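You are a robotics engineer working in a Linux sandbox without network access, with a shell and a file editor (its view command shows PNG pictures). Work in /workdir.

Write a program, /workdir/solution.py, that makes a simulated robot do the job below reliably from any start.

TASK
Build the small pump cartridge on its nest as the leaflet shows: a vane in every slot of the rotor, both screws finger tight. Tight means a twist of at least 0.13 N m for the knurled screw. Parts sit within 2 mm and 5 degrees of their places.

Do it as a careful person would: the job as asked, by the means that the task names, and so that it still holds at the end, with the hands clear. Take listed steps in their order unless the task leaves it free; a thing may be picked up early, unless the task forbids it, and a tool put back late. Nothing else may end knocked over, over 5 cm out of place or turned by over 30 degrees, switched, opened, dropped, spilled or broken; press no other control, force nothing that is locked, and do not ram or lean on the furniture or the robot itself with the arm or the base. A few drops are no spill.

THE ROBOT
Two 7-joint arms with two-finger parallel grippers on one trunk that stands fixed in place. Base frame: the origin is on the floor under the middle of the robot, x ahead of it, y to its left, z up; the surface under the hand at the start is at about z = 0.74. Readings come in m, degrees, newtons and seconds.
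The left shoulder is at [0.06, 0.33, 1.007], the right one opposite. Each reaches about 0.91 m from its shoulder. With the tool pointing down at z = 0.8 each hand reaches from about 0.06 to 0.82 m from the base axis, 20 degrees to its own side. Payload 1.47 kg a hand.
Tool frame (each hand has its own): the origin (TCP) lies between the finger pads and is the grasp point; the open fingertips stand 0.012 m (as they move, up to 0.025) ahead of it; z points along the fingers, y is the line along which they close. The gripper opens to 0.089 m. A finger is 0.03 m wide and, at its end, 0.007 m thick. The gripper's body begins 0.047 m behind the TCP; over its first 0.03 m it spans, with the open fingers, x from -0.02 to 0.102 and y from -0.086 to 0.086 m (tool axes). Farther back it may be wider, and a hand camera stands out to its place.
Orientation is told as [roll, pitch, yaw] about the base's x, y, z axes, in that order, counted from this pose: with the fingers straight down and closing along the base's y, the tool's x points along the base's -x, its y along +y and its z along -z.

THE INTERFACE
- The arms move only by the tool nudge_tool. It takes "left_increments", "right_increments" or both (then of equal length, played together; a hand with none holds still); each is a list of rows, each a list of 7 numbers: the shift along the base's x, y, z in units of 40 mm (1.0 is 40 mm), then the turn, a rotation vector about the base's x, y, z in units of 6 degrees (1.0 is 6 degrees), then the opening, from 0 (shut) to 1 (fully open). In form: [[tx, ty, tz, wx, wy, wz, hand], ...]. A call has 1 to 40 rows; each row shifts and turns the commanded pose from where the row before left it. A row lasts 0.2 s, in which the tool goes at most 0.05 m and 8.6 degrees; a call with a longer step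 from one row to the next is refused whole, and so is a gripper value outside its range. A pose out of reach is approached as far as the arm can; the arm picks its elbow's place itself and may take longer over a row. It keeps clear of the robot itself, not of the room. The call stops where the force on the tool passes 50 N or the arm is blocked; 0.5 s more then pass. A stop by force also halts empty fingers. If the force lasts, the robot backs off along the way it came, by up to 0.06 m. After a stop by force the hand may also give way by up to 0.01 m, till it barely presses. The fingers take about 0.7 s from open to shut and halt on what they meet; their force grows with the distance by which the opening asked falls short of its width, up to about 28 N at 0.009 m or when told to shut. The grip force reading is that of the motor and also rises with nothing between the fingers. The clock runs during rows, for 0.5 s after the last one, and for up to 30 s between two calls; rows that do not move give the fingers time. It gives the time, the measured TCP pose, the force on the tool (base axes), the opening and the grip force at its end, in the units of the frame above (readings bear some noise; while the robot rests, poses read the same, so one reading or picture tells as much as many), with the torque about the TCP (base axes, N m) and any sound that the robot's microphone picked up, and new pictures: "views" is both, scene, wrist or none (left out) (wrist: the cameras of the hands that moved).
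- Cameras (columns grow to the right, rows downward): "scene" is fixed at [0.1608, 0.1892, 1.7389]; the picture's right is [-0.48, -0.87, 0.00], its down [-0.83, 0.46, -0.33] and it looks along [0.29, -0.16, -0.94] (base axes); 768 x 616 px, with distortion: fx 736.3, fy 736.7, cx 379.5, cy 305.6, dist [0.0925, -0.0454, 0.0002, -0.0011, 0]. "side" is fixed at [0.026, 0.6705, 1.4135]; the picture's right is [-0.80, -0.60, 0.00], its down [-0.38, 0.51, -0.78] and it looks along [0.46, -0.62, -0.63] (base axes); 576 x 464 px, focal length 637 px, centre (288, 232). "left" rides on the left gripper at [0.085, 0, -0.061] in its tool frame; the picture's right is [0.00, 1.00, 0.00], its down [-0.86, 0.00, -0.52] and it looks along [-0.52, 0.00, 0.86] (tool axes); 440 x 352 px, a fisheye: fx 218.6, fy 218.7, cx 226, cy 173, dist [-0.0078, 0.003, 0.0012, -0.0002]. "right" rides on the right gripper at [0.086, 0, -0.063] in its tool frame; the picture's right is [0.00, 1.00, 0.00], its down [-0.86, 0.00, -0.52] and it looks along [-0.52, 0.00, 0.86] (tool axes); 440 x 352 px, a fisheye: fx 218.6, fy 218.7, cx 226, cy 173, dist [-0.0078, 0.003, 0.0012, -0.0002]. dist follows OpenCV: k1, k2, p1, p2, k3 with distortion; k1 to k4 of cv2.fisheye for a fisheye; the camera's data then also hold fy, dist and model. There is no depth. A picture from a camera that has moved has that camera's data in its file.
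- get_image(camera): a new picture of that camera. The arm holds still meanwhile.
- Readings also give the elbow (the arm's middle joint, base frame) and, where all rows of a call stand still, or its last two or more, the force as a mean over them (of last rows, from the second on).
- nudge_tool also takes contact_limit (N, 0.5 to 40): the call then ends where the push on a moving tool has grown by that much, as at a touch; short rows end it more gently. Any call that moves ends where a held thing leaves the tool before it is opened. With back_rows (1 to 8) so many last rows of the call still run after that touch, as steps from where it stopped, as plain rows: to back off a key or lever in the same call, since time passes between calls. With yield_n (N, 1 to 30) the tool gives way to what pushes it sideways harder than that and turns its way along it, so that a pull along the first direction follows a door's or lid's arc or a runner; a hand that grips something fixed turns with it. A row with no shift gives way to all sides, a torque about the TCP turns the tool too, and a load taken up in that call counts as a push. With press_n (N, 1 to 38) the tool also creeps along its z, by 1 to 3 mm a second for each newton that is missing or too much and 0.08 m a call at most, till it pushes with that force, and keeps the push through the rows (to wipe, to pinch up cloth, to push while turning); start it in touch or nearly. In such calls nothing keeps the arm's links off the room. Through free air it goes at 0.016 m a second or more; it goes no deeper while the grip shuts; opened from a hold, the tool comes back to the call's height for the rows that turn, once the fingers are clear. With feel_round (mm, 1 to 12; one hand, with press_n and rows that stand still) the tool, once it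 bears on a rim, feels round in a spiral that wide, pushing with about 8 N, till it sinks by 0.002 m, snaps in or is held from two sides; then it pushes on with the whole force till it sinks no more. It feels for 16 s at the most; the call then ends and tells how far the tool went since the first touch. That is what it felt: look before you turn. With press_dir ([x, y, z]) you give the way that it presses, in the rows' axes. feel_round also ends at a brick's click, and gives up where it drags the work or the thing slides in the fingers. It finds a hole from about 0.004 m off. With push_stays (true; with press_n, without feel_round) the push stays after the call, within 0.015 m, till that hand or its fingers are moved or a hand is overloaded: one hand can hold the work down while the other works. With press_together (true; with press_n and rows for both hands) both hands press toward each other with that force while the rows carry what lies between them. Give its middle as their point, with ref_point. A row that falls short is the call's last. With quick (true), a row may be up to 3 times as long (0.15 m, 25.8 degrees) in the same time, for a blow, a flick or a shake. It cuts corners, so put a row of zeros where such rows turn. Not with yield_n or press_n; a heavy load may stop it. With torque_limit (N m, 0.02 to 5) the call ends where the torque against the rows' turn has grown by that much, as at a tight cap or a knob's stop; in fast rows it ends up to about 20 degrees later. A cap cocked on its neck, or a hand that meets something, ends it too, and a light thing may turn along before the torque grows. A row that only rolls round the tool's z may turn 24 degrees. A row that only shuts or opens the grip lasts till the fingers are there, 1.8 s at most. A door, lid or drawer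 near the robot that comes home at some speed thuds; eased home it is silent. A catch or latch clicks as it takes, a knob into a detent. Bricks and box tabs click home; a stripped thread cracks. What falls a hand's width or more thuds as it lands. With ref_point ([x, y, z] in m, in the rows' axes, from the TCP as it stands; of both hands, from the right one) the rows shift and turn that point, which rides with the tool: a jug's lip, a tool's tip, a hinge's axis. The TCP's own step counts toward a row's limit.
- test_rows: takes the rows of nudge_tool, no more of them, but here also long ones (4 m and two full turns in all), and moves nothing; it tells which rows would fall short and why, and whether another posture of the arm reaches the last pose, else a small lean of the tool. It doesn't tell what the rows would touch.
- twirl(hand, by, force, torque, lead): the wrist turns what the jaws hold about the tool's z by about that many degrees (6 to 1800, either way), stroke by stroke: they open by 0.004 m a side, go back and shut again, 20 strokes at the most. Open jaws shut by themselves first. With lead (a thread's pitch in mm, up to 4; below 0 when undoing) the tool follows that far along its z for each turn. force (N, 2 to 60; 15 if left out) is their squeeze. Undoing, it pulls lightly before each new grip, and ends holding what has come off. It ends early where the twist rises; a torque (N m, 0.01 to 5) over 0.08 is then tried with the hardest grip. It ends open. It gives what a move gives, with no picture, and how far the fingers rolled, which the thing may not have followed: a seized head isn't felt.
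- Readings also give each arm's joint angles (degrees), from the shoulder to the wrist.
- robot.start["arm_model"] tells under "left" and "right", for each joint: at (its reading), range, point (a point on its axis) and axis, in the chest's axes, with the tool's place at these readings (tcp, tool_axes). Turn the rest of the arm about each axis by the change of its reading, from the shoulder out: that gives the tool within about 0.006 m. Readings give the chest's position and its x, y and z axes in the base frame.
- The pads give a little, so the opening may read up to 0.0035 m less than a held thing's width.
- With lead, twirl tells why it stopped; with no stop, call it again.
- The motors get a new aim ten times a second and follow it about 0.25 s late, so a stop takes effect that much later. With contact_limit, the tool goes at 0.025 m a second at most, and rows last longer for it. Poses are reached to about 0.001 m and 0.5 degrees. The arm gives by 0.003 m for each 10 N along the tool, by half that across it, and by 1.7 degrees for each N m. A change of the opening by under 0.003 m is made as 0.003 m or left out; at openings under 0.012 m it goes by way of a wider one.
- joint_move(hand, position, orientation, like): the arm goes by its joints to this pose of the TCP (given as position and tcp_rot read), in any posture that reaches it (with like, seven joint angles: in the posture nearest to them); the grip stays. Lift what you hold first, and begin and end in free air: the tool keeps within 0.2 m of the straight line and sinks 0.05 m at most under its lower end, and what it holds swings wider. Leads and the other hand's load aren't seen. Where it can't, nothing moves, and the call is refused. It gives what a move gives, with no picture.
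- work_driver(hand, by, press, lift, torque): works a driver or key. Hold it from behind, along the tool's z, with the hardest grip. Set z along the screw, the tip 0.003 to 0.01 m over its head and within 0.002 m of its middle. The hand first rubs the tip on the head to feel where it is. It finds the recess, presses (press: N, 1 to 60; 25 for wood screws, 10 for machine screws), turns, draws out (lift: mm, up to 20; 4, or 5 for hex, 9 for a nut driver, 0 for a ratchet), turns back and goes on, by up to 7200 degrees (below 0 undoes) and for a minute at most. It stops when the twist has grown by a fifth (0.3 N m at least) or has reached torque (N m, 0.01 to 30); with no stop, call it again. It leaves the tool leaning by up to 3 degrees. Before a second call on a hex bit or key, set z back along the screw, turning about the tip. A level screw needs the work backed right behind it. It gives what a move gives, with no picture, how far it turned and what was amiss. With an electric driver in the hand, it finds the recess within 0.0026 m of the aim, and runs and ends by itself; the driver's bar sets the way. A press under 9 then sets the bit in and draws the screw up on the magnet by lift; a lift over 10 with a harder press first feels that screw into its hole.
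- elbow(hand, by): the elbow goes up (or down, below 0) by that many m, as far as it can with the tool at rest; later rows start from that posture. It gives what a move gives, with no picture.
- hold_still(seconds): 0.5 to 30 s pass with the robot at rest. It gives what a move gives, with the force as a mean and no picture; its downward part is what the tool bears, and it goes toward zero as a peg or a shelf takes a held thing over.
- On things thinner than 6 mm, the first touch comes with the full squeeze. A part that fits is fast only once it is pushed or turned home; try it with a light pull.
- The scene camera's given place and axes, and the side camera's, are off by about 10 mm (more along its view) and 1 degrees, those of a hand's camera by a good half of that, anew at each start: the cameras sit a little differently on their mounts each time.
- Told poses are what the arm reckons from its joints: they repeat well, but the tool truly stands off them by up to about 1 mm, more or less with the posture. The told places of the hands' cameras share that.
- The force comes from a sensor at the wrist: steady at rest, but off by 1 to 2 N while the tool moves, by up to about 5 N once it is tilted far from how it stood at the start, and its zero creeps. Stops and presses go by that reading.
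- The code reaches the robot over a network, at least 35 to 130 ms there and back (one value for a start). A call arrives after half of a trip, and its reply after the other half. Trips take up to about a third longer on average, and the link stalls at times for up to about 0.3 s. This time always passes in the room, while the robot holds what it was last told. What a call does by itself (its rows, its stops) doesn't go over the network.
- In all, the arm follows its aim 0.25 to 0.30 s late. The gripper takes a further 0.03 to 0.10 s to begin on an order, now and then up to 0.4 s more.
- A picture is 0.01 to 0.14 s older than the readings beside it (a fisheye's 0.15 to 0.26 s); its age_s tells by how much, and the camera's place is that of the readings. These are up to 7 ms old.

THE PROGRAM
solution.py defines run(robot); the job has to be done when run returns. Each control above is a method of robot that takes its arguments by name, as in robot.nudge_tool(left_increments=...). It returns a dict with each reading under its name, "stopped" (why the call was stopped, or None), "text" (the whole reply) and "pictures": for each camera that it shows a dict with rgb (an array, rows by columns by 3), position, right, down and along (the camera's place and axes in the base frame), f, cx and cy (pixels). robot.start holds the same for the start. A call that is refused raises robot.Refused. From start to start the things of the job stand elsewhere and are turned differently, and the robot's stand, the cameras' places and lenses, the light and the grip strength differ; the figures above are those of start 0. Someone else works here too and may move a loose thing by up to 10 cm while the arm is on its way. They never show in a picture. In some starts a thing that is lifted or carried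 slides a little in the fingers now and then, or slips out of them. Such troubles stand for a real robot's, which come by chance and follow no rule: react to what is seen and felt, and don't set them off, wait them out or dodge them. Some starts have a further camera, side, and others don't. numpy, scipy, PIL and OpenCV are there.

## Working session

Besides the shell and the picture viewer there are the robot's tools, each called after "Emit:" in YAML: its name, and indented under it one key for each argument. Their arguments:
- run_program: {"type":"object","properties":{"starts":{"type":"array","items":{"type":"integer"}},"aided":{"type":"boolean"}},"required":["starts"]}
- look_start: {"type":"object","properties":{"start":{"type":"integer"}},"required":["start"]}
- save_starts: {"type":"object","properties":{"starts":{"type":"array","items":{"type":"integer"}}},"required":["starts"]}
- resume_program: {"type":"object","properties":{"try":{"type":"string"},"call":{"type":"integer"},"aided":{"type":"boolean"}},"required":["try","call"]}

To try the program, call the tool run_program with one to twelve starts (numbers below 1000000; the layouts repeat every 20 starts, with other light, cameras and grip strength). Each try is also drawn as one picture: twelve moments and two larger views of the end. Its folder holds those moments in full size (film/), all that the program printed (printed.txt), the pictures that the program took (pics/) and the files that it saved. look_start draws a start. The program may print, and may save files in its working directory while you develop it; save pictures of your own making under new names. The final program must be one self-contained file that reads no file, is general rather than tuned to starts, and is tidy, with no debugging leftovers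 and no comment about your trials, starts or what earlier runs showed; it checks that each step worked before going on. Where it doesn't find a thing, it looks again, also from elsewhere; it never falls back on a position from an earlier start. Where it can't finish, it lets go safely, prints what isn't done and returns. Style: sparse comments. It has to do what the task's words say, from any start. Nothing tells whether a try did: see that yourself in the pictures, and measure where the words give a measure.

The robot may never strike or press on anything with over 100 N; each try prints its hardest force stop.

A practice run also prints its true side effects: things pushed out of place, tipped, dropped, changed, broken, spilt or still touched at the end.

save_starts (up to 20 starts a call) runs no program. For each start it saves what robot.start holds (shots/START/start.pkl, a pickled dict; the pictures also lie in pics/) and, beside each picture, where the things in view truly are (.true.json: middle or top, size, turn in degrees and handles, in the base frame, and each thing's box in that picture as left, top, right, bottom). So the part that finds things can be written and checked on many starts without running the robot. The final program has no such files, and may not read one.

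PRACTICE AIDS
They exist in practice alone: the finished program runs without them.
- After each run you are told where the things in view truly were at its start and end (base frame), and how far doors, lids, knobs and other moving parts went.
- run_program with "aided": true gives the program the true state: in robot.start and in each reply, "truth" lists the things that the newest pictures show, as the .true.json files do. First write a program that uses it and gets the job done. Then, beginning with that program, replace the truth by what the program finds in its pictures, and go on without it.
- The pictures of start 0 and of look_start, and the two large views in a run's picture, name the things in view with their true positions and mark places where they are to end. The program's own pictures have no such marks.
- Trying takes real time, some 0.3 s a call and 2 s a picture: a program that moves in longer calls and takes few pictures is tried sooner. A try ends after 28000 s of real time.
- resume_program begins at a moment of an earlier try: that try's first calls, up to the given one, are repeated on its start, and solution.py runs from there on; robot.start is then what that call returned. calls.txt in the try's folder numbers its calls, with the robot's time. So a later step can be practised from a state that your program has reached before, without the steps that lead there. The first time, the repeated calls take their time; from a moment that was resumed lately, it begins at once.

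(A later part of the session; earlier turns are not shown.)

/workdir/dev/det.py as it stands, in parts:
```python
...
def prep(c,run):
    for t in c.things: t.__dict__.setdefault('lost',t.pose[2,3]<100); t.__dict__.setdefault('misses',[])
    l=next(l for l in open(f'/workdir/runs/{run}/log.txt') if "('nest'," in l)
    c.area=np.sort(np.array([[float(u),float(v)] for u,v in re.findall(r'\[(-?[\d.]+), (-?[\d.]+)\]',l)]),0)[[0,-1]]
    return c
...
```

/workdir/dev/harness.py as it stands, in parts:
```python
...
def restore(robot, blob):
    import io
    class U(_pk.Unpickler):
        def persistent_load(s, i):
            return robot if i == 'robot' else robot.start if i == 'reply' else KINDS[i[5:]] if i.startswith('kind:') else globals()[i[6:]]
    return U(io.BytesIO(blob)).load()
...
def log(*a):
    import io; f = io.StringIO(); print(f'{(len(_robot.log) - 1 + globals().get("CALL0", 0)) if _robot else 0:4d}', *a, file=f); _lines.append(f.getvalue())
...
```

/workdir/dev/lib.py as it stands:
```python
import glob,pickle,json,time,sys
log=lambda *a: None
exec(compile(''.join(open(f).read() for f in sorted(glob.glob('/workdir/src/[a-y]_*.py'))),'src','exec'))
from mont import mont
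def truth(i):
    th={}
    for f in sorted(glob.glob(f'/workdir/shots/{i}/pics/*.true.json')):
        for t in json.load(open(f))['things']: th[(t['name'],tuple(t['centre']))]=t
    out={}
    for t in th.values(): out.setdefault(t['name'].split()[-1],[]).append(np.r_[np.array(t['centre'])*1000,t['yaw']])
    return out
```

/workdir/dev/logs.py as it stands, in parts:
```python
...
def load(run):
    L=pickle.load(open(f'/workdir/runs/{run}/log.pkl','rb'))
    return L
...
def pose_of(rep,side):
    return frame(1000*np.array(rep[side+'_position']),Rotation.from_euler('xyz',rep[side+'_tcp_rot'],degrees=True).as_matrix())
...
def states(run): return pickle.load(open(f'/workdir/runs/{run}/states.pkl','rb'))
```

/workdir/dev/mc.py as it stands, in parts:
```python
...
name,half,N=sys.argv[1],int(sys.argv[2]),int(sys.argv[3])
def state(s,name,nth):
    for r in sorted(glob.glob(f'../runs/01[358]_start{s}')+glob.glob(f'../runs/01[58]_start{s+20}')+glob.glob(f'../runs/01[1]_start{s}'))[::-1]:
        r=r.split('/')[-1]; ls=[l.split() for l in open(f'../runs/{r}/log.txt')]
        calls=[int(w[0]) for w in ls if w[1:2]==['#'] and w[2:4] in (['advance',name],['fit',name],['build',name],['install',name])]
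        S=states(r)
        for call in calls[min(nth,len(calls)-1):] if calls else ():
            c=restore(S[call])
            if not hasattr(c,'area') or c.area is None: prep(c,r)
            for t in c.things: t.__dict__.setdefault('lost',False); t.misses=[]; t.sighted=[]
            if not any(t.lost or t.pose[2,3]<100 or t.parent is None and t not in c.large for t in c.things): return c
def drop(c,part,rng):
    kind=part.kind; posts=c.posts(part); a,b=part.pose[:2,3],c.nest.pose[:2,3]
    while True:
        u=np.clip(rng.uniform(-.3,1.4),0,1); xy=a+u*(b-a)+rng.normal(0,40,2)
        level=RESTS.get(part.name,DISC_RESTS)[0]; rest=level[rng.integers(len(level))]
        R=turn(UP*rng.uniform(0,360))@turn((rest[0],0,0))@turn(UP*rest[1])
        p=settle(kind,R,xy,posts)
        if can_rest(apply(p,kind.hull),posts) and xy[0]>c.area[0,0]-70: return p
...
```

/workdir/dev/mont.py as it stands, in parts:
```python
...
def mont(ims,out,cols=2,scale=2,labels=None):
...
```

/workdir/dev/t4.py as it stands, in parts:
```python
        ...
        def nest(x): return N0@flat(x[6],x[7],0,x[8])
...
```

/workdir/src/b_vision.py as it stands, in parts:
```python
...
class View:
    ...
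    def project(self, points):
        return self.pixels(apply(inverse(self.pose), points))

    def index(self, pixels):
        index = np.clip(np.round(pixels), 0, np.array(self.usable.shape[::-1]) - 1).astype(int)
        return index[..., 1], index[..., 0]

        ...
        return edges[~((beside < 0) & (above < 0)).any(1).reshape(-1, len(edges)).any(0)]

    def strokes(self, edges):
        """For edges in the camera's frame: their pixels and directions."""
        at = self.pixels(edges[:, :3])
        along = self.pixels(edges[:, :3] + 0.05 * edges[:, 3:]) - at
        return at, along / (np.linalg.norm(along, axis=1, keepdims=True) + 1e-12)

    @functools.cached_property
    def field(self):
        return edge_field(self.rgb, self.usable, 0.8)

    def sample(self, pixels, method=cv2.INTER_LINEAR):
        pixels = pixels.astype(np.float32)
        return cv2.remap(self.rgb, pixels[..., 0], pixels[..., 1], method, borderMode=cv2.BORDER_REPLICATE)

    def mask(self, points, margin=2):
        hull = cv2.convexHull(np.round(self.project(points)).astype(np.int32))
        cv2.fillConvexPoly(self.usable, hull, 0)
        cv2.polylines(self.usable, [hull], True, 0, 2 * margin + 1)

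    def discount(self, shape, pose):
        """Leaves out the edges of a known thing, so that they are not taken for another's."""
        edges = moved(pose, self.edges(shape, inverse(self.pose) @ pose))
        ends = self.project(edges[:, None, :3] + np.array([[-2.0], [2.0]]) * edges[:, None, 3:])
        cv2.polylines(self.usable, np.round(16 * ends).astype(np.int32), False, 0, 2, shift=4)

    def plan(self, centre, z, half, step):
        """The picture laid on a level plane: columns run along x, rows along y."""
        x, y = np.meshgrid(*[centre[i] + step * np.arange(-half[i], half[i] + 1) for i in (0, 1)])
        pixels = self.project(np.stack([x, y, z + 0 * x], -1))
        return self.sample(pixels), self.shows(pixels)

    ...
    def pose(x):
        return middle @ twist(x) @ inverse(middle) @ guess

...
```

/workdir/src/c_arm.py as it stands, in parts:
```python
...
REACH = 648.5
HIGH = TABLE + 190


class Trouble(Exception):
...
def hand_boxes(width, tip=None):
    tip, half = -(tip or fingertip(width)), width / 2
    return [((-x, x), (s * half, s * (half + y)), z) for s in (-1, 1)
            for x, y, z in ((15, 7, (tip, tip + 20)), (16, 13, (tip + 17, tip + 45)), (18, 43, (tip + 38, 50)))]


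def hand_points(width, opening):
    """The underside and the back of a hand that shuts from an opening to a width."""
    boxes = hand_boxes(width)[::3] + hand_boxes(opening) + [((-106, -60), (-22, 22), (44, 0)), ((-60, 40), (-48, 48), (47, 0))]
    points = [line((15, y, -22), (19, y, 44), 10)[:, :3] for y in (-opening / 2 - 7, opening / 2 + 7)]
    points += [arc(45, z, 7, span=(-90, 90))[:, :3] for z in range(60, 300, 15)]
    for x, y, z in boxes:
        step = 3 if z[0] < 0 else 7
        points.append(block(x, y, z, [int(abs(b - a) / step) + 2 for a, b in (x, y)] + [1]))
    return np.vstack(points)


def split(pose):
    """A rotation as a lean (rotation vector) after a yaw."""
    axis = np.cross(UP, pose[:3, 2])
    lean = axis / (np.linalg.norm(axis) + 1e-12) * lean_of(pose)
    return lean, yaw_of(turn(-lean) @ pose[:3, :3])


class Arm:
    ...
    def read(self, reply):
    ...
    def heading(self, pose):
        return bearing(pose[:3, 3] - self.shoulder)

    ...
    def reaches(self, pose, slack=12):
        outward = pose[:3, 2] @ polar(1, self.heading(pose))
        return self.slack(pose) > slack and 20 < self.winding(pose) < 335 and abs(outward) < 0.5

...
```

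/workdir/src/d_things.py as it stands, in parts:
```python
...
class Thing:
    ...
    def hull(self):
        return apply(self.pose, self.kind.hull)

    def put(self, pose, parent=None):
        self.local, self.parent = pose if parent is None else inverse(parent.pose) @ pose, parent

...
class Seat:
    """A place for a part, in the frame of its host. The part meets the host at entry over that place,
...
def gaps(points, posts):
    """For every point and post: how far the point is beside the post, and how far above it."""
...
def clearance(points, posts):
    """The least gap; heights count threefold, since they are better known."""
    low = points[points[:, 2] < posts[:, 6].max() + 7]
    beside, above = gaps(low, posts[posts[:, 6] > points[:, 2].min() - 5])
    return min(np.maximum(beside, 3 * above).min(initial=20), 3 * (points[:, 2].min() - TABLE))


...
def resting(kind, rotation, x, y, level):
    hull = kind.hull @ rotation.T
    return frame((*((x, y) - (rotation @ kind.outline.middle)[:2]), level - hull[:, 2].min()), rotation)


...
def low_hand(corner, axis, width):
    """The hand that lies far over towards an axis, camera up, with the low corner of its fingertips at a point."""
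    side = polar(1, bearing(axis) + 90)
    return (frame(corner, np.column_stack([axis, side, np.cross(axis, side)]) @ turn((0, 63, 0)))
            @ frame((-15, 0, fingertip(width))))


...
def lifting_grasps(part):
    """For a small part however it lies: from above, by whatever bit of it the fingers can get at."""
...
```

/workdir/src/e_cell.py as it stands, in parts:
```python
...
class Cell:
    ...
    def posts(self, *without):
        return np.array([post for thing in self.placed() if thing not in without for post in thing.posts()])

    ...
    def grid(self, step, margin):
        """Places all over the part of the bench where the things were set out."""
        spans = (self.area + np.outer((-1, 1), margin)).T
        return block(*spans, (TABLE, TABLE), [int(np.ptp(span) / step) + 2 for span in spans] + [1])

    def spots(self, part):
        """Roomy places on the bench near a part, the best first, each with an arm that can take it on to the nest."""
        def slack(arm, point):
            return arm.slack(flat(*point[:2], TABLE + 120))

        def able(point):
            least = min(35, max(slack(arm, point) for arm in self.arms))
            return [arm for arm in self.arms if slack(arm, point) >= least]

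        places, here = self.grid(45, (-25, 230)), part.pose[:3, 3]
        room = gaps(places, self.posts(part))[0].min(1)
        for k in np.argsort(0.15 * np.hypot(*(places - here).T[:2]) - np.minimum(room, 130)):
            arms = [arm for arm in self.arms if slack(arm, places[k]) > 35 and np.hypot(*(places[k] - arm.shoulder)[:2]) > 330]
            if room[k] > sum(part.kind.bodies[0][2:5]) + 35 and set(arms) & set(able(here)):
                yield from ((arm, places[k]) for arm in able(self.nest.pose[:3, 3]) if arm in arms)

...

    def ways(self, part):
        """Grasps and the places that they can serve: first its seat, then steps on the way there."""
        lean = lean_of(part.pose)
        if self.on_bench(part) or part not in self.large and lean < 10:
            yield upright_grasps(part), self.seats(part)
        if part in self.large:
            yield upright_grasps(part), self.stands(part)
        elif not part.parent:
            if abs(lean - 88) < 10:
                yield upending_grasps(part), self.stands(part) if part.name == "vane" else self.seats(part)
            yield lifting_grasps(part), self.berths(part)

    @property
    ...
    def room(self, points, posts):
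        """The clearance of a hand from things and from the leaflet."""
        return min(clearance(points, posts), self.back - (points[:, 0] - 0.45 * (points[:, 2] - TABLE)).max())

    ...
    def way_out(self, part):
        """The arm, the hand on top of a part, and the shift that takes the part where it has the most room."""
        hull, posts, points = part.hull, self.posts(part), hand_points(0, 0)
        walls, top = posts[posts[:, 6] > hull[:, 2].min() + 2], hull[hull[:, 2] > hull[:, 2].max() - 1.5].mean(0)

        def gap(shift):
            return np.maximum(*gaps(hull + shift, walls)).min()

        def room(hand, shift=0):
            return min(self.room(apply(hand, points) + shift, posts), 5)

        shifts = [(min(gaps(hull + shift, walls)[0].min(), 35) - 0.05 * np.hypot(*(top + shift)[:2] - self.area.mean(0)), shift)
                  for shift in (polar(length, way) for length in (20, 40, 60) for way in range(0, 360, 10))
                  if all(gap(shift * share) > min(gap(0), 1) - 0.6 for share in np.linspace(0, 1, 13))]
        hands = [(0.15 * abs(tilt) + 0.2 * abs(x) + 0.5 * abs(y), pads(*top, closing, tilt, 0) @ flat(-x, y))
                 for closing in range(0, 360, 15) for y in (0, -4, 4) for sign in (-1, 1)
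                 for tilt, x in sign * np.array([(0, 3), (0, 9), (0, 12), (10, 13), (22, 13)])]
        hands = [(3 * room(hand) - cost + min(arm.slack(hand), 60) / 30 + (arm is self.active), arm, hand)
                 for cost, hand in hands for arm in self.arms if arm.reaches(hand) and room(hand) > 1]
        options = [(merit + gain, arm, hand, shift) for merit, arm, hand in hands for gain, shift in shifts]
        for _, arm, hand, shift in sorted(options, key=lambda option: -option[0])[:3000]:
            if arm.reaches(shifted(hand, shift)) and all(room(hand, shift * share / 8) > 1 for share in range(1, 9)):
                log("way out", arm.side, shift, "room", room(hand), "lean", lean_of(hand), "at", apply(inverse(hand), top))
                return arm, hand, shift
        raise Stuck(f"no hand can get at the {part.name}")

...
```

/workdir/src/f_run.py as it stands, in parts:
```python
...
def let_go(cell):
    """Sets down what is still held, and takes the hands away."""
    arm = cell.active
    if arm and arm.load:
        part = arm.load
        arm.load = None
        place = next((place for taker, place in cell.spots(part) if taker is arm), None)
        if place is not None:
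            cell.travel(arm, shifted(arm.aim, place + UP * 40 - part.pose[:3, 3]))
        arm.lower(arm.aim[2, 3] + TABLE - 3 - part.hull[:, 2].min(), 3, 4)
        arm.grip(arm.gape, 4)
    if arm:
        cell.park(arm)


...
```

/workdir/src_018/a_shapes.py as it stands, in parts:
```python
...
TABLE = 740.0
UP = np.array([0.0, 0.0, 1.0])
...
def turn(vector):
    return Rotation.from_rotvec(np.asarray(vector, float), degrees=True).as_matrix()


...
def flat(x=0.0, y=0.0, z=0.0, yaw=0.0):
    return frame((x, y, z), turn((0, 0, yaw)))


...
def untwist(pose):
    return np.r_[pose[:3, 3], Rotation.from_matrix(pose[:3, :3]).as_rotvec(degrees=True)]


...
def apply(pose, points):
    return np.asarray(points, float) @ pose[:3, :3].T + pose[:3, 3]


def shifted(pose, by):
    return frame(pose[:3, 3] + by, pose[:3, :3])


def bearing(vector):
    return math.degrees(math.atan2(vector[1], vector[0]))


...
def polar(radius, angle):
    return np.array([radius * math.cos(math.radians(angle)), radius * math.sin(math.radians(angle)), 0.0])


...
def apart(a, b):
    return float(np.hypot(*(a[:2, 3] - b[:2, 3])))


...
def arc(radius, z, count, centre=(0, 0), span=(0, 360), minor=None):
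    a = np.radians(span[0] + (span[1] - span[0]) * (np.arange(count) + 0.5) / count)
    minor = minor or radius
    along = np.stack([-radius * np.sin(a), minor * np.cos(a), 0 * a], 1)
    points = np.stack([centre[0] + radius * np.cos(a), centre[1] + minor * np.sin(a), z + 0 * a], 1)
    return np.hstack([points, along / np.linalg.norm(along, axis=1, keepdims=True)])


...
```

```bash
cd /workdir/dev; python3 - <<'P'
s=open('mc.py').read()
a=s.index('def state('); b=s.index('def drop(')
s=s[:a]+'''@functools.cache
def blob(s):
    for r in sorted(glob.glob(f'../runs/01[1358]_start{s}'))[::-1]:
        r=r.split('/')[-1]; S=states(r)
        return r,S[min(S)]
    r=f'014_start{s}'; S=states(r); return r,S[min(S)]
def state(s,name,nth):
    r,b=blob(s); c=restore(b); prep(c,r)
    for t in c.things: t.lost=False; t.misses=[]; t.sighted=[]
    for a in c.arms: a.nest=c.nest.pose
    rng=np.random.default_rng(s+nth)
    for t in [c.plate,*c.dowels,c.ring,c.rotor,*c.vanes,c.cover,*c.screws]:
        if t.name==name:
            if nth==0: return c
            nth-=1
        seats=c.seats(t); seat=seats[rng.integers(len(seats))]; t.local,t.parent=seat.local,seat.host; c.fitted.append(t)
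'''+s[b:]
open('mc.py','w').write(s)
P
export OMP_NUM_THREADS=1 OPENBLAS_NUM_THREADS=1; cat > mc.sh <<'P'
export OMP_NUM_THREADS=1 OPENBLAS_NUM_THREADS=1
n=$1; N=$2; shift 2; python3 mc.py $n 0 $N $@ > /tmp/mc0 & python3 mc.py $n 1 $N $@ > /tmp/mc1; wait; sort -n /tmp/mc0 /tmp/mc1
P
time bash mc.sh screw 12
```

```text
0 S dmS mS mS mS mS mS mS mS S S mS
1 mS mS mS mS S mS mS S mS S S S
2 [0:ddddmS [596.  57.  83.] lean 83] [1:dddddmS [ 685. -180.    7.] lean 83] mS [3:ddddmS [ 680. -162.    7.] lean 83] S S S mS S mS mS dmS
3 mS mS mS mS mS dmS dS S dmS mS S mS
4 S mS S mS mS mS ddmS dmS mS mS mS mS
5 mS mS mS mS mS mS [6:dddmS [754.  10.   7.] lean 83] S [8:dddddmS [ 784. -173.    7.] lean 83] ddmS dmS mS
6 mS mS S mS mS S mS mS S mS mS mS
7 mS mS mS S S S S dS mS mS dmS mS
8 [0:X [ 782. -254.    7.] lean 83] S S mS mS mS dS mS [8:X [ 792. -230.    7.] lean 83] S mS dmS
9 S mS mS S mS mS mS mS mS mS mS S
10 mS S S ddmS S dmS dmS ddmS dmS mS [10:dddmS [735. -64.   7.] lean 83] [11:X [588.  49.  15.] lean 83]
11 mS mS mS mS mS mS mS mS S mS S S
12 dS dS mS S S S mS dmS mS S mS mS
13 S S mS ddmS S mS mS mS S mS S mS
14 mS mS mS [3:ddddddd [736. -15.   7.] lean 83] ddS mS S mS mS mS mS S
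15 mS mS S mS S mS mS mS dmS mS mS mS
16 [0:dddmS [ 723. -176.    7.] lean 83] mS mS mS S mS dS dmS mS mS mS mS
17 S S mS S S mS S mS S S dmS mS
18 mS mS S S mS [5:X [ 728. -160.    7.] lean 83] mS mS S S dS mS
19 dmS S mS mS mS mS mS mS S mS mS [11:X [531.   8.  15.] lean 83]
real	1m39.066s
user	2m37.391s
sys	0m15.950s
```

```bash
cd /workdir/dev; cat > w8.py <<'P'
import sys; args=sys.argv[1:]; sys.argv=['x',args[0],'0','0']
from mc import *
for a in args[1:]:
    s,k=map(int,a.split(':')); rng=np.random.default_rng(1000*s+k); c=state(s,name,int(rng.integers(10 if name=='vane' else 2)) if name in('vane','dowel','screw') else 0)
    part=next(t for t in c.things if t.name==name and t not in c.fitted); part.put(drop(c,part,rng)); posts=c.posts(part)
    print(a,apply(part.pose,part.kind.outline.middle),'axis',part.pose[:3,2],part.pose[2,:2],'back',round(c.back),'nest',untwist(c.nest.pose)[[0,1,5]],'slack',[round(a.slack(flat(*part.pose[:3,3]+UP*25))) for a in c.arms],'wall',gaps(part.hull,posts[posts[:,6]>part.hull[:,2].min()+2])[0].min().round(1))
    for grasps,seats in c.ways(part):
        grasps=list(grasps); n=collections.Counter(); ok=[]
        for g in grasps:
            pick=g.part@g.hand; arms=[a for a in c.arms if a.reaches(pick) and a.reaches(shifted(pick,UP*80),4)]
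            pts=apply(pick,hand_points(g.width,g.opening)); cl=clearance(pts,posts); room=c.room(pts,posts)
            n[(bool(arms),'free' if room>1 else 'back' if cl>1 else 'hit')]+=1
            if arms and room>1: ok.append((g,arms))
        print('  ',len(grasps),'seats',len(seats),dict(n),{a.side for g,arms in ok for a in arms},sorted({tuple((apply(s.pose,part.kind.outline.middle)[:2]).round().tolist()) for s in seats})[:5])
P
python3 w8.py screw 2:0 2:1 2:3 5:6 5:8 8:0 10:10 10:11 14:3 16:0 18:5 19:11
```

```text
2:0 [596.31  56.62 822.91] axis [-0.79  0.6   0.12] [0.   0.99] back 788 nest [600.7   99.11  90.02] slack [82, 46] wall 8.7
   1 seats 24 {(True, 'hit'): 1} set() [(576.0, 124.0), (626.0, 74.0)]
   324 seats 16 {(True, 'hit'): 324} set() [(518.0, 301.0), (518.0, 345.0), (557.0, 301.0), (557.0, 345.0), (596.0, 301.0)]
2:1 [ 685.07 -179.9   747.03] axis [0.41 0.9  0.12] [0.   0.99] back 788 nest [600.7   99.11  90.02] slack [-92, 102] wall 26.7
   1 seats 24 {(False, 'free'): 1} set() [(576.0, 124.0), (626.0, 74.0)]
   324 seats 0 {(True, 'free'): 288, (False, 'free'): 36} {'right'} []
2:3 [ 680.13 -161.82  747.03] axis [0.99 0.1  0.12] [0.   0.99] back 788 nest [600.7   99.11  90.02] slack [-42, 116] wall 3.4
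   1 seats 12 {(False, 'back'): 1} set() [(626.0, 74.0)]
   324 seats 0 {(False, 'free'): 162, (True, 'back'): 29, (True, 'free'): 96, (False, 'back'): 37} {'right'} []
5:6 [753.55  10.44 747.03] axis [0.18 0.98 0.12] [0.   0.99] back 838 nest [650.37  50.95  89.93] slack [-48, -28] wall 43.8
   1 seats 24 {(False, 'free'): 1} set() [(625.0, 76.0), (675.0, 26.0)]
   324 seats 4 {(False, 'free'): 324} set() [(536.0, 90.0), (536.0, 133.0)]
5:8 [ 783.58 -172.86  747.03] axis [ 0.01 -0.99  0.12] [0.   0.99] back 838 nest [650.37  50.95  89.93] slack [-137, -24] wall 14.1
   1 seats 12 {(False, 'free'): 1} set() [(625.0, 76.0)]
   324 seats 4 {(False, 'free'): 300, (False, 'hit'): 24} set() [(536.0, 90.0), (536.0, 133.0)]
8:0 [ 782.37 -253.56  747.03] axis [-0.86  0.5   0.12] [0.   0.99] back 758 nest [650.16  49.88  89.8 ] slack [-239, -30] wall 7.2
   1 seats 24 {(False, 'hit'): 1} set() [(625.0, 75.0), (675.0, 25.0)]
   324 seats 5 {(True, 'hit'): 191, (False, 'hit'): 109, (False, 'back'): 21, (True, 'back'): 3} set() [(527.0, 64.0), (527.0, 108.0), (527.0, 152.0)]
10:10 [734.65 -63.54 747.03] axis [0.81 0.57 0.12] [0.   0.99] back 772 nest [599.26  99.96  89.81] slack [-43, 33] wall 1.3
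   1 seats 12 {(False, 'back'): 1} set() [(574.0, 125.0)]
   324 seats 0 {(False, 'back'): 280, (False, 'free'): 10, (True, 'back'): 33, (True, 'free'): 1} {'right'} []
10:11 [587.64  48.53 755.03] axis [ 0.93 -0.35  0.12] [0.   0.99] back 772 nest [599.26  99.96  89.81] slack [161, 93] wall 4.3
   1 seats 12 {(False, 'hit'): 1} set() [(574.0, 125.0)]
   324 seats 16 {(True, 'hit'): 288, (False, 'hit'): 36} set() [(515.0, 279.0), (515.0, 323.0), (515.0, 367.0), (550.0, 323.0), (550.0, 367.0)]
14:3 [736.14 -14.91 747.03] axis [-0.22  0.97  0.12] [0.   0.99] back 823 nest [650.24 -50.02  90.1 ] slack [-58, -15] wall 19.8
   1 seats 12 {(False, 'free'): 1} set() [(675.0, -75.0)]
   324 seats 16 {(False, 'free'): 94, (False, 'hit'): 168, (True, 'free'): 58, (True, 'hit'): 4} {'left'} [(568.0, -512.0), (603.0, -512.0), (638.0, -512.0), (638.0, -468.0), (673.0, -512.0)]
16:0 [ 723.36 -176.03  747.03] axis [0.04 0.99 0.12] [0.   0.99] back 742 nest [550.8   49.98  89.76] slack [-130, 52] wall 28.8
   1 seats 24 {(False, 'back'): 1} set() [(526.0, 75.0), (576.0, 25.0)]
   324 seats 16 {(True, 'back'): 243, (True, 'hit'): 43, (False, 'back'): 38} set() [(441.0, -340.0), (478.0, -385.0), (478.0, -340.0), (515.0, -385.0), (515.0, -340.0)]
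18:5 [ 728.24 -160.13  747.03] axis [0.98 0.17 0.12] [0.   0.99] back 740 nest [550.12   0.13  89.96] slack [-81, 70] wall 6.8
   1 seats 24 {(False, 'back'): 1} set() [(525.0, 25.0), (575.0, -25.0)]
   324 seats 16 {(False, 'hit'): 95, (False, 'back'): 155, (True, 'back'): 74} set() [(581.0, -407.0), (581.0, -363.0), (581.0, -318.0), (581.0, -274.0), (625.0, -452.0)]
19:11 [530.75   7.99 755.03] axis [0.78 0.62 0.12] [0.   0.99] back 684 nest [499.8   50.01  89.89] slack [163, 180] wall 2.5
   1 seats 12 {(True, 'hit'): 1} set() [(475.0, 75.0)]
   324 seats 16 {(True, 'hit'): 324} set() [(389.0, 252.0), (389.0, 295.0), (425.0, 252.0), (425.0, 295.0), (461.0, 252.0)]
```

```bash
cd /workdir && python3 - <<'P'
E = 'src/e_cell.py'
s=open(E).read()
a=s.index('    def spots(self, part):'); b=s.index('    def ways(self, part):')
s=s[:a]+'''    def spots(self, part, arm):
        """Roomy places on the bench for an arm to put a part, the best first, each with an arm that can take it on."""
        def slack(arm, point):
            return arm.slack(flat(*point[:2], TABLE + 120)) if np.hypot(*(point - arm.shoulder)[:2]) > 330 else 0

        takers = sorted(self.arms, key=lambda taker: -slack(taker, self.nest.pose[:3, 3]))
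        takers = takers[:1 + (slack(takers[1], self.nest.pose[:3, 3]) > 15)]
        places = self.grid(45, (-25, 230))
        room = gaps(places, self.posts(part))[0].min(1)
        for k in np.argsort(0.15 * np.hypot(*(places - part.pose[:3, 3]).T[:2]) - np.minimum(room, 130)):
            if room[k] > sum(part.kind.bodies[0][2:5]) + 35 and slack(arm, places[k]) > 35:
                yield from ((taker, places[k]) for taker in takers if slack(taker, places[k]) > 35)

    def stands(self, part):
        return [Seat(None, flat(*place, yaw), 0) for arm in self.arms
                for _, place in itertools.islice(self.spots(part, arm), 5) for yaw in range(0, 360, 30)]

    def berths(self, part, arm):
        """Places for a part as it lies, turned so that a hand has room to upend it."""
        points, posts = hand_points(10, 40), self.posts(part)
        for (taker, place), side in itertools.product(self.spots(part, arm), (90, -90)):
            way = taker.heading(flat(*place)) + side
            hand = low_hand(place + UP * 4, polar(1, way), 10)
            if taker.reaches(hand) and self.room(apply(hand, points), posts) > 10:
                for half in (0,) if part.name == "screw" else (0, 180):
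                    rotation = turn(UP * (way + half - bearing(part.pose[:3, 2]))) @ part.pose[:3, :3]
                    yield Seat(None, resting(part.kind, rotation, *place[:2], TABLE), 0)

'''+s[b:]
s=s.replace('''            yield lifting_grasps(part), self.berths(part)
''','''            yield lifting_grasps(part), [seat for arm in self.arms for seat in itertools.islice(self.berths(part, arm), 8)]
''')
open(E,'w').write(s)
s=open('src/f_run.py').read()
s=s.replace("place = next((place for taker, place in cell.spots(part) if taker is arm), None)","_, place = next(cell.spots(part, arm), (None, None))")
open('src/f_run.py','w').write(s)
P
cd dev; time bash mc.sh vane 16; bash mc.sh screw 12 | grep '\['
```

```text
0 uS dmuS S S uS uS muS uS S muS muS muS S muS muS duS
1 S uS muS uS S S muS S S S S S S muS uS muS
2 S uS muS mS uS muS muS muS [8:X [636. 129.  20.] lean 0] S S muS muS muS muS uS
3 uS muS S S uS dS S muS muS uS mS muS S S muS S
4 muS S muS S muS uS uS muS mS muS S mS muS uS muS muS
5 S S muS muS S S uS uS uS mS muS muS S uS muS S
6 uS uS muS mS S muS S muS S S S uS dmuS dmuS muS muS
7 uS muS uS uS muS S muS S uS muS S muS uS S S S
8 S uS S muS S muS S S S uS muS muS S dmuS muS S
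9 S muS muS muS muS S muS muS S uS mS S muS muS uS mS
10 uS muS mS muS muS S mS muS muS muS S S S muS S muS
11 muS duS S muS dmuS muS S S S mS uS S muS muS S muS
12 muS uS S S uS muS muS uS S muS S S uS muS muS S
13 S S uS uS muS S S dS dmuS uS S S uS S [14:X [465. -44.  10.] lean 90] muS
14 muS muS mS S S [5:X [703. -60.  10.] lean 90] uS muS S dmuS S muS muS uS muS muS
15 S uS mS dS S dmuS muS mS muS muS muS S uS muS S [15:X [711.  98.   5.] lean 90]
16 muS S muS muS muS S S S muS uS S muS uS uS muS muS
17 muS uS muS muS uS S S S S uS uS S muS S uS uS
18 S muS muS S uS muS uS uS S mS S S uS muS S uS
19 muS uS dmuS S muS muS muS mS muS S muS uS S S dmuS muS
5 mS mS mS mS mS mS [6:dddmS [754.  10.   7.] lean 83] S [8:dddddmS [ 784. -173.    7.] lean 83] ddmS dmS mS
8 [0:X [ 782. -254.    7.] lean 83] S S mS mS mS dS mS [8:X [ 792. -230.    7.] lean 83] S mS dmS
10 mS S S mS S mS dmS mS mS mS mS [11:X [588.  49.  15.] lean 83]
15 mS mS S mS S [5:dddmS [755.  43.   7.] lean 83] mS mS mS mS mS mS
16 [0:dddmS [ 723. -176.    7.] lean 83] mS mS mS S mS dS dmS mS mS mS mS
18 mS mS S S mS [5:X [ 728. -160.    7.] lean 83] mS mS S S dS mS
19 dmS S mS mS mS mS mS mS S mS mS [11:X [531.   8.  15.] lean 83]
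real	1m38.734s
user	2m38.128s
sys	0m29.804s
```

```bash
cd /workdir/dev; python3 w8.py vane 2:8 13:14 14:5 15:15 | cut -c1-220; bash mc.sh dowel 12 | grep '\['; for n in plate ring rotor cover; do echo $n; bash mc.sh $n 4 | grep '\['; done
```

```text
2:8 [635.61 128.52 759.77] axis [0. 0. 1.] [0. 0.] back 788 nest [600.7   99.11  90.02] slack [114, -11] wall 0.0
   108 seats 8 {(True, 'hit'): 98, (False, 'hit'): 10} set() [(580.0, 93.0), (580.0, 106.0), (601.0, 78.0), (621.0, 106.0)]
   1158 seats 16 {(True, 'hit'): 1104, (False, 'hit'): 54} set() [(557.0, -325.0), (596.0, 524.0), (634.0, -325.0), (673.0, -325.0), (673.0, 524.0)]
13:14 [465.31 -44.5  749.85] axis [0.99 0.12 0.  ] [0. 1.] back 671 nest [500.07  -0.65  89.93] slack [180, 239] wall 0.2
   2 seats 120 {(False, 'hit'): 2} set() [(443.0, -403.0), (443.0, 176.0), (443.0, 220.0), (481.0, -403.0), (481.0, 176.0)]
   152 seats 16 {(True, 'hit'): 152} set() [(443.0, -403.0), (443.0, 176.0), (481.0, -403.0)]
14:5 [702.72 -59.56 749.85] axis [0.41 0.91 0.  ] [0. 1.] back 823 nest [650.24 -50.02  90.1 ] slack [-29, 36] wall 2.8
   2 seats 60 {(False, 'hit'): 2} set() [(638.0, -512.0), (673.0, -512.0), (708.0, -512.0), (708.0, -468.0), (708.0, -424.0)]
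   152 seats 8 {(True, 'hit'): 114, (False, 'hit'): 38} set() [(638.0, -512.0), (673.0, -512.0)]
15:15 [711.29  97.61 745.35] axis [0.78 0.63 0.  ] [1. 0.] back 831 nest [649.7  100.52  89.88] slack [39, -43] wall 1.3
   2 seats 84 {(False, 'hit'): 1, (True, 'hit'): 1} set() [(534.0, 101.0), (534.0, 146.0), (534.0, 280.0), (570.0, 324.0), (607.0, 324.0)]
   608 seats 10 {(True, 'hit'): 452, (False, 'free'): 21, (False, 'hit'): 135} set() [(534.0, 146.0), (534.0, 280.0), (570.0, 324.0), (607.0, 324.0)]
5 S S S S dS S [6:ddddddd [734.  49.   3.] lean 90] S S S S mS
15 S S S S S S mS S S [9:ddddddd [797. -89.   3.] lean 90] mS S
plate
ring
rotor
8 S mS S [3:X [747.  93.  12.] lean 0]
cover
8 S S S [3:X [826. 275.  13.] lean 0]
15 S mS S [3:X [823. 252.  13.] lean 0]
```

```bash
cd /workdir/dev; cat > w9.py <<'P'
from logs import *
ims=[]
for s in (0,2,3,5,7,8,10,11):
    try: st=pickle.load(open(f'/workdir/shots/{s}/start.pkl','rb'))
    except Exception as e: continue
    if 'side' not in st['pictures']: continue
    v=View(st['pictures']['side'])
    for side in ('left','right'):
        h=pose_of(st,side); q=v.project(apply(h,(0,0,50)))
        if not (40<q[0]<536 and 40<q[1]<424): continue
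        im=cv2.resize(np.asarray(st['pictures']['side']['rgb'])[...,::-1],None,fx=3,fy=3,interpolation=cv2.INTER_CUBIC)
        def pl(P,col):
            cv2.polylines(im,[((v.project(apply(h,P))+.5)*3).astype(np.int32)],True,col,1)
        pl([(-60,-48,47),(40,-48,47),(40,48,47),(-60,48,47)],(0,0,255)); pl([(-20,-48,47),(20,-48,47),(20,48,47),(-20,48,47)],(0,255,0))
        pl(arc(45,77,24)[:,:3],(255,0,0))
        for y in (-44,44): pl([(-15,y,-12),(15,y,-12)],(0,255,255))
        ims.append(cv2.getRectSubPix(im,(480,480),tuple(map(float,q*3)))); print(s,side,(v.pose[:3,3]-h[:3,3]).round())
mont(ims[:6],'/workdir/v/w2.png',3,1,None)
P
python3 w9.py
```

```text
0 left [-426.  571.  405.]
2 left [  57. -542.  516.]
2 right [  18. -244.  552.]
3 left [-61. 608. 432.]
5 left [ -170. -1012.   538.]
5 right [-144. -609.  516.]
7 left [-92. 626. 396.]
8 left [-132.  592.  480.]
10 left [-703. -522.  480.]
10 right [-768. -174.  534.]
11 left [-358.  605.  339.]
```

View /workdir/v/w2.png

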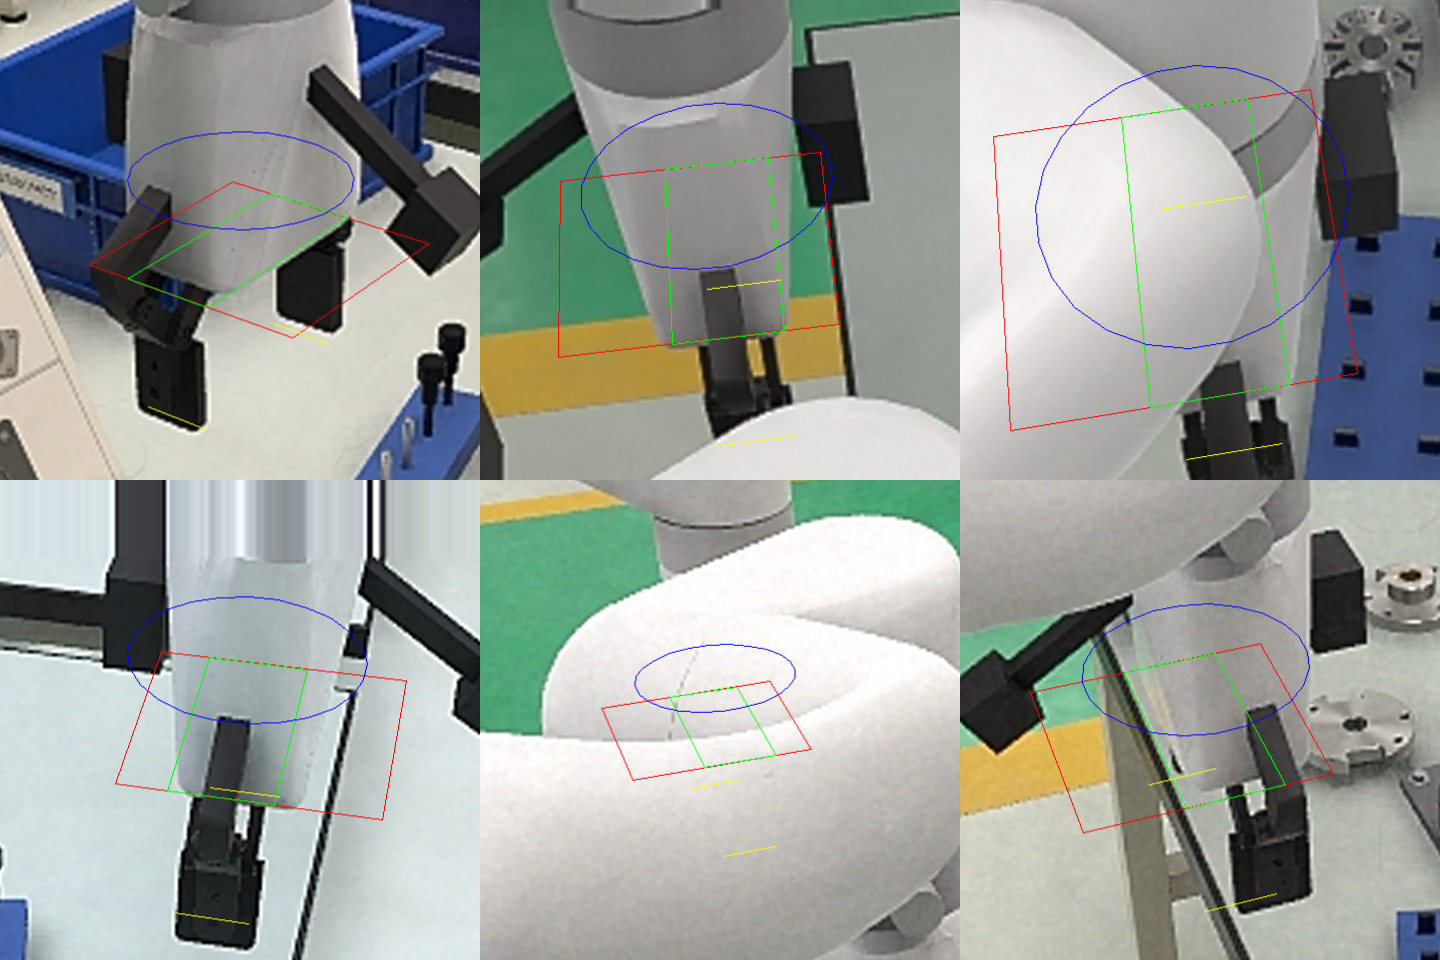

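```bash
cd /workdir && python3 - <<'P'
def sub(path, old, new):
    s = open(path).read()
    assert s.count(old) == 1, (path, old, s.count(old))
    open(path, 'w').write(s.replace(old, new))
sub('src/c_arm.py','''    boxes = hand_boxes(width)[::3] + hand_boxes(opening) + [((-106, -60), (-22, 22), (44, 0)), ((-60, 40), (-48, 48), (47, 0))]
''','''    boxes = hand_boxes(width)[::3] + hand_boxes(opening) + BODY
''')
sub('src/c_arm.py','''for z in range(60, 300, 15)]''','''for z in range(80, 300, 15)]''')
sub('src/c_arm.py','''HIGH = TABLE + 190
''','''HIGH = TABLE + 190
BODY = [((-106, -60), (-22, 22), (44, 70)), ((-60, 24), (-48, 48), (47, 80)), ((24, 60), (-20, 20), (79, 130))]
''')
sub('src/e_cell.py','''[(0, 3), (0, 9), (0, 12), (10, 13), (22, 13)]''','''[(0, 3), (0, 9), (0, 12), (10, 13), (22, 13), (7, -12), (15, -12)]''')
P
cd dev; bash mc.sh vane 16 2 13 14 15;  bash mc.sh screw 12 10 19
```

```text
2 S uS muS mS uS muS muS muS dS S S muS muS muS muS uS
13 S S uS uS muS S S dS dmuS uS S S uS S dmuS muS
14 muS muS mS S S muS uS muS S dmuS S muS muS uS muS muS
15 S uS mS dS S dmuS muS mS muS muS muS S uS muS S muS
10 mS S S mS S S dmS mS mS mS mS dmS
19 mS S mS mS mS mS mS mS S mS mS dmS
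```

```bash
cd /workdir/dev; cat > w10.py <<'P'
from logs import *
for f in sorted(glob.glob('../runs/*/log.txt')):
    run=f.split('/')[-2]; lines=open(f).read().splitlines()
    if not any('TROUBLE' in l and 'slipped' in l and 'gave up' not in l for l in lines): continue
    L=load(run); c0=int(lines[1].split()[0]) if 'AREA' in lines[0] else 0; g=None
    for l in lines:
        w=l.split()
        if w[1:2]==['grip']: g=int(w[0])-c0
        if 'TROUBLE' in l and 'slipped' in l and 'gave up' not in l and g:
            i=int(w[0])-c0; side='left' if 'left_increments' in L[i][1] else 'right'
            a,b=pose_of(L[g][2],side),pose_of(L[i][2],side)
            print(run,w[3],'calls after grip',i-g,'dt',round(L[i][2]['time']-L[g][2]['time'],1),'up',round(b[2,3]-a[2,3]),'across',round(apart(a,b)),(L[i][2]['stopped'] or '')[:18],'of',len(L[i][1].get(side+'_increments',[])))
P
python3 w10.py
```

```text
011_start7 vane calls after grip 2 dt 5.0 up 98 across 157 stopped in row 13  of 17
013_start1 vane calls after grip 2 dt 4.3 up 77 across 64 stopped in row 8 ( of 22
013_start12 plate calls after grip 1 dt 2.3 up 19 across 3 stopped in row 5 ( of 5
013_start12 vane calls after grip 1 dt 1.9 up 20 across 0 stopped in row 7 ( of 7
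013_start2 vane calls after grip 2 dt 5.1 up 77 across 126 stopped in row 13  of 22
013_start2 vane calls after grip 2 dt 4.7 up 98 across 111 stopped in row 11  of 19
013_start3 ring calls after grip 3 dt 3.2 up 96 across 1 stopped in row 5 ( of 25
013_start3 vane calls after grip 2 dt 3.4 up 92 across 1 stopped in row 5 ( of 19
013_start4 vane calls after grip 1 dt 1.7 up 20 across 0 stopped in row 7 ( of 7
013_start4 vane calls after grip 2 dt 6.1 up 86 across 263 stopped in row 16  of 21
013_start6 vane calls after grip 2 dt 3.5 up 97 across 1 stopped in row 6 ( of 20
014_start16 plate calls after grip 3 dt 3.4 up 82 across 8 stopped in row 5 ( of 16
014_start18 ring calls after grip 3 dt 5.4 up 102 across 205 stopped in row 15  of 27
015_start12 ring calls after grip 3 dt 4.6 up 103 across 122 stopped in row 11  of 26
015_start16 vane calls after grip 2 dt 4.5 up 98 across 64 stopped in row 10  of 17
015_start16 vane calls after grip 2 dt 5.2 up 98 across 171 stopped in row 13  of 20
015_start18 vane calls after grip 1 dt 1.9 up 20 across 0 stopped in row 7 ( of 7
015_start20 vane calls after grip 1 dt 2.0 up 20 across 0 stopped in row 7 ( of 7
015_start20 vane calls after grip 1 dt 1.6 up 20 across 1 stopped in row 7 ( of 7
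015_start20 vane calls after grip 2 dt 4.7 up 98 across 76 stopped in row 11  of 21
015_start24 vane calls after grip 2 dt 5.0 up 98 across 174 stopped in row 13  of 19
015_start24 vane calls after grip 1 dt 1.7 up 20 across 1 stopped in row 7 ( of 7
015_start24 vane calls after grip 2 dt 6.1 up 97 across 247 stopped in row 16  of 22
015_start25 plate calls after grip 14 dt 21.1 up 39 across 135 stopped in row 2 ( of 10
015_start3 vane calls after grip 1 dt 1.5 up 19 across 0 stopped in row 6 ( of 7
015_start3 vane calls after grip 2 dt 3.6 up 98 across 3 stopped in row 6 ( of 17
018_start1 vane calls after grip 2 dt 3.8 up 77 across 23 stopped in row 7 ( of 22
018_start1 vane calls after grip 1 dt 1.6 up 20 across 0 stopped in row 6 ( of 7
018_start12 dowel calls after grip 2 dt 4.7 up 76 across 136 stopped in row 10  of 18
018_start12 cover calls after grip 3 dt 3.5 up 103 across 25 stopped in row 7 ( of 23
018_start16 vane calls after grip 1 dt 1.7 up 20 across 0 stopped in row 7 ( of 7
018_start18 vane calls after grip 2 dt 5.2 up 87 across 175 stopped in row 13  of 17
018_start2 screw calls after grip 2 dt 5.7 up 103 across 226 stopped in row 15  of 20
018_start20 vane calls after grip 1 dt 1.4 up 20 across 0 stopped in row 6 ( of 7
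018_start24 cover calls after grip 1 dt 1.8 up 12 across 0 stopped in row 5 ( of 5
018_start25 rotor calls after grip 3 dt 3.3 up 92 across 1 stopped in row 5 ( of 15
018_start25 vane calls after grip 1 dt 1.6 up 19 across 0 stopped in row 7 ( of 7
018_start3 vane calls after grip 2 dt 5.8 up 75 across 256 stopped in row 17  of 20
018_start3 vane calls after grip 2 dt 5.0 up 97 across 173 stopped in row 13  of 19
018_start3 vane calls after grip 2 dt 4.3 up 97 across 73 stopped in row 9 ( of 17
018_start6 vane calls after grip 1 dt 1.9 up 20 across 1 stopped in row 7 ( of 7
018_start7 vane calls after grip 2 dt 4.1 up 86 across 67 stopped in row 9 ( of 18
021_start2 screw calls after grip 2 dt 5.8 up 104 across 239 stopped in row 15  of 20
```

```bash
cd /workdir; ls; ls dev src runs; wc -l src/*.py; cat dev/build.sh; cat dev/r3.py
```

```text
dev
pics
runs
shots
solution.py
src
src_009
src_014
src_018
start0
v
dev:
a1.py
a2.py
a3.py
a4.py
a5.py
base.py
bench.py
build.sh
cam.py
cases.py
cmp.py
det.py
dow.py
drops.py
drops2.py
e1.py
ev.sh
evs.py
hard.txt
harness.py
joints.py
lib.py
logs.py
m1.py
m2.py
m3.py
m3b.py
m4.py
m5.py
mc.py
mc.sh
meas.py
mkset.py
mont.py
n1.py
q.pkl
q19.pkl
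q2.pkl
q3.pkl
q3b.pkl
r1.py
r2.py
r3.py
rot.py
set
sheet.py
show.py
slides.py
slots.py
t1.py
t2.py
t3.py
t4.py
t5.py
tab.py
tri.py
w1.py
w10.py
w2.py
w3.py
w4.py
w5.py
w6.py
w7.py
w8.py
w9.py
x1.py
x2.py
x3.py
x4.py
x5.py
x6.py
x7.py
x8.py

runs:
002_start0
003_start0
004_start0
004_start14
004_start15
004_start7
005_start0
005_start7
006_start0
007_start0
008_start0
008_start7
009_start0
009_start14
009_start15
009_start7
010_start15
011_start0
011_start14
011_start15
011_start7
012_start0
013_start1
013_start10
013_start11
013_start12
013_start13
013_start2
013_start3
013_start4
013_start5
013_start6
013_start8
013_start9
014_start16
014_start17
014_start18
014_start19
014_start20
014_start21
014_start22
014_start23
014_start24
014_start25
015_start12
015_start16
015_start17
015_start18
015_start19
015_start20
015_start21
015_start22
015_start23
015_start24
015_start25
015_start3
016_start3
017_start3
018_start1
018_start12
018_start16
018_start18
018_start2
018_start20
018_start24
018_start25
018_start3
018_start4
018_start6
018_start7
019_start18
020_start18
021_start2

src:
a_shapes.py
b_vision.py
c_arm.py
d_things.py
e_cell.py
f_run.py
  200 src/a_shapes.py
  284 src/b_vision.py
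  220 src/c_arm.py
  191 src/d_things.py
  774 src/e_cell.py
   42 src/f_run.py
 1711 total
#!/bin/bash
# usage: build.sh testfile [run call]   (dev build with logging; with run and call, embeds that state for resume_program)
cd /workdir; cat src/[a-y]_*.py $1 dev/harness.py > solution.py
if [ -n "$2" ]; then python3 - "$2" "$3" >> solution.py <<'P'
import sys,pickle,zlib,base64
s=pickle.load(open(f'/workdir/runs/{sys.argv[1]}/states.pkl','rb')); c=int(sys.argv[2])
import re,numpy as np
l=next(l for l in open(f'/workdir/runs/{sys.argv[1]}/log.txt') if "('nest'," in l or '# AREA' in l)
a=np.sort(np.array([[float(u),float(v)] for u,v in re.findall(r'\[(-?[\d.]+), (-?[\d.]+)\]',l)]),0)[[0,-1]]; print('AREA = np.array(',a.tolist(),'); log("# AREA", AREA.tolist())')
print('CALL0 =',c); print('STATE =',base64.b64encode(zlib.compress(s[c])))
P
fi
python3 -c "import ast;ast.parse(open('/workdir/solution.py').read())"

MAXCALLS = 300
def run(robot):
    c = resumed(robot)
    part = [p for p in c.things if p.parent is None and p not in c.large][0]
    c.build(part)
    c.park(c.active)
```

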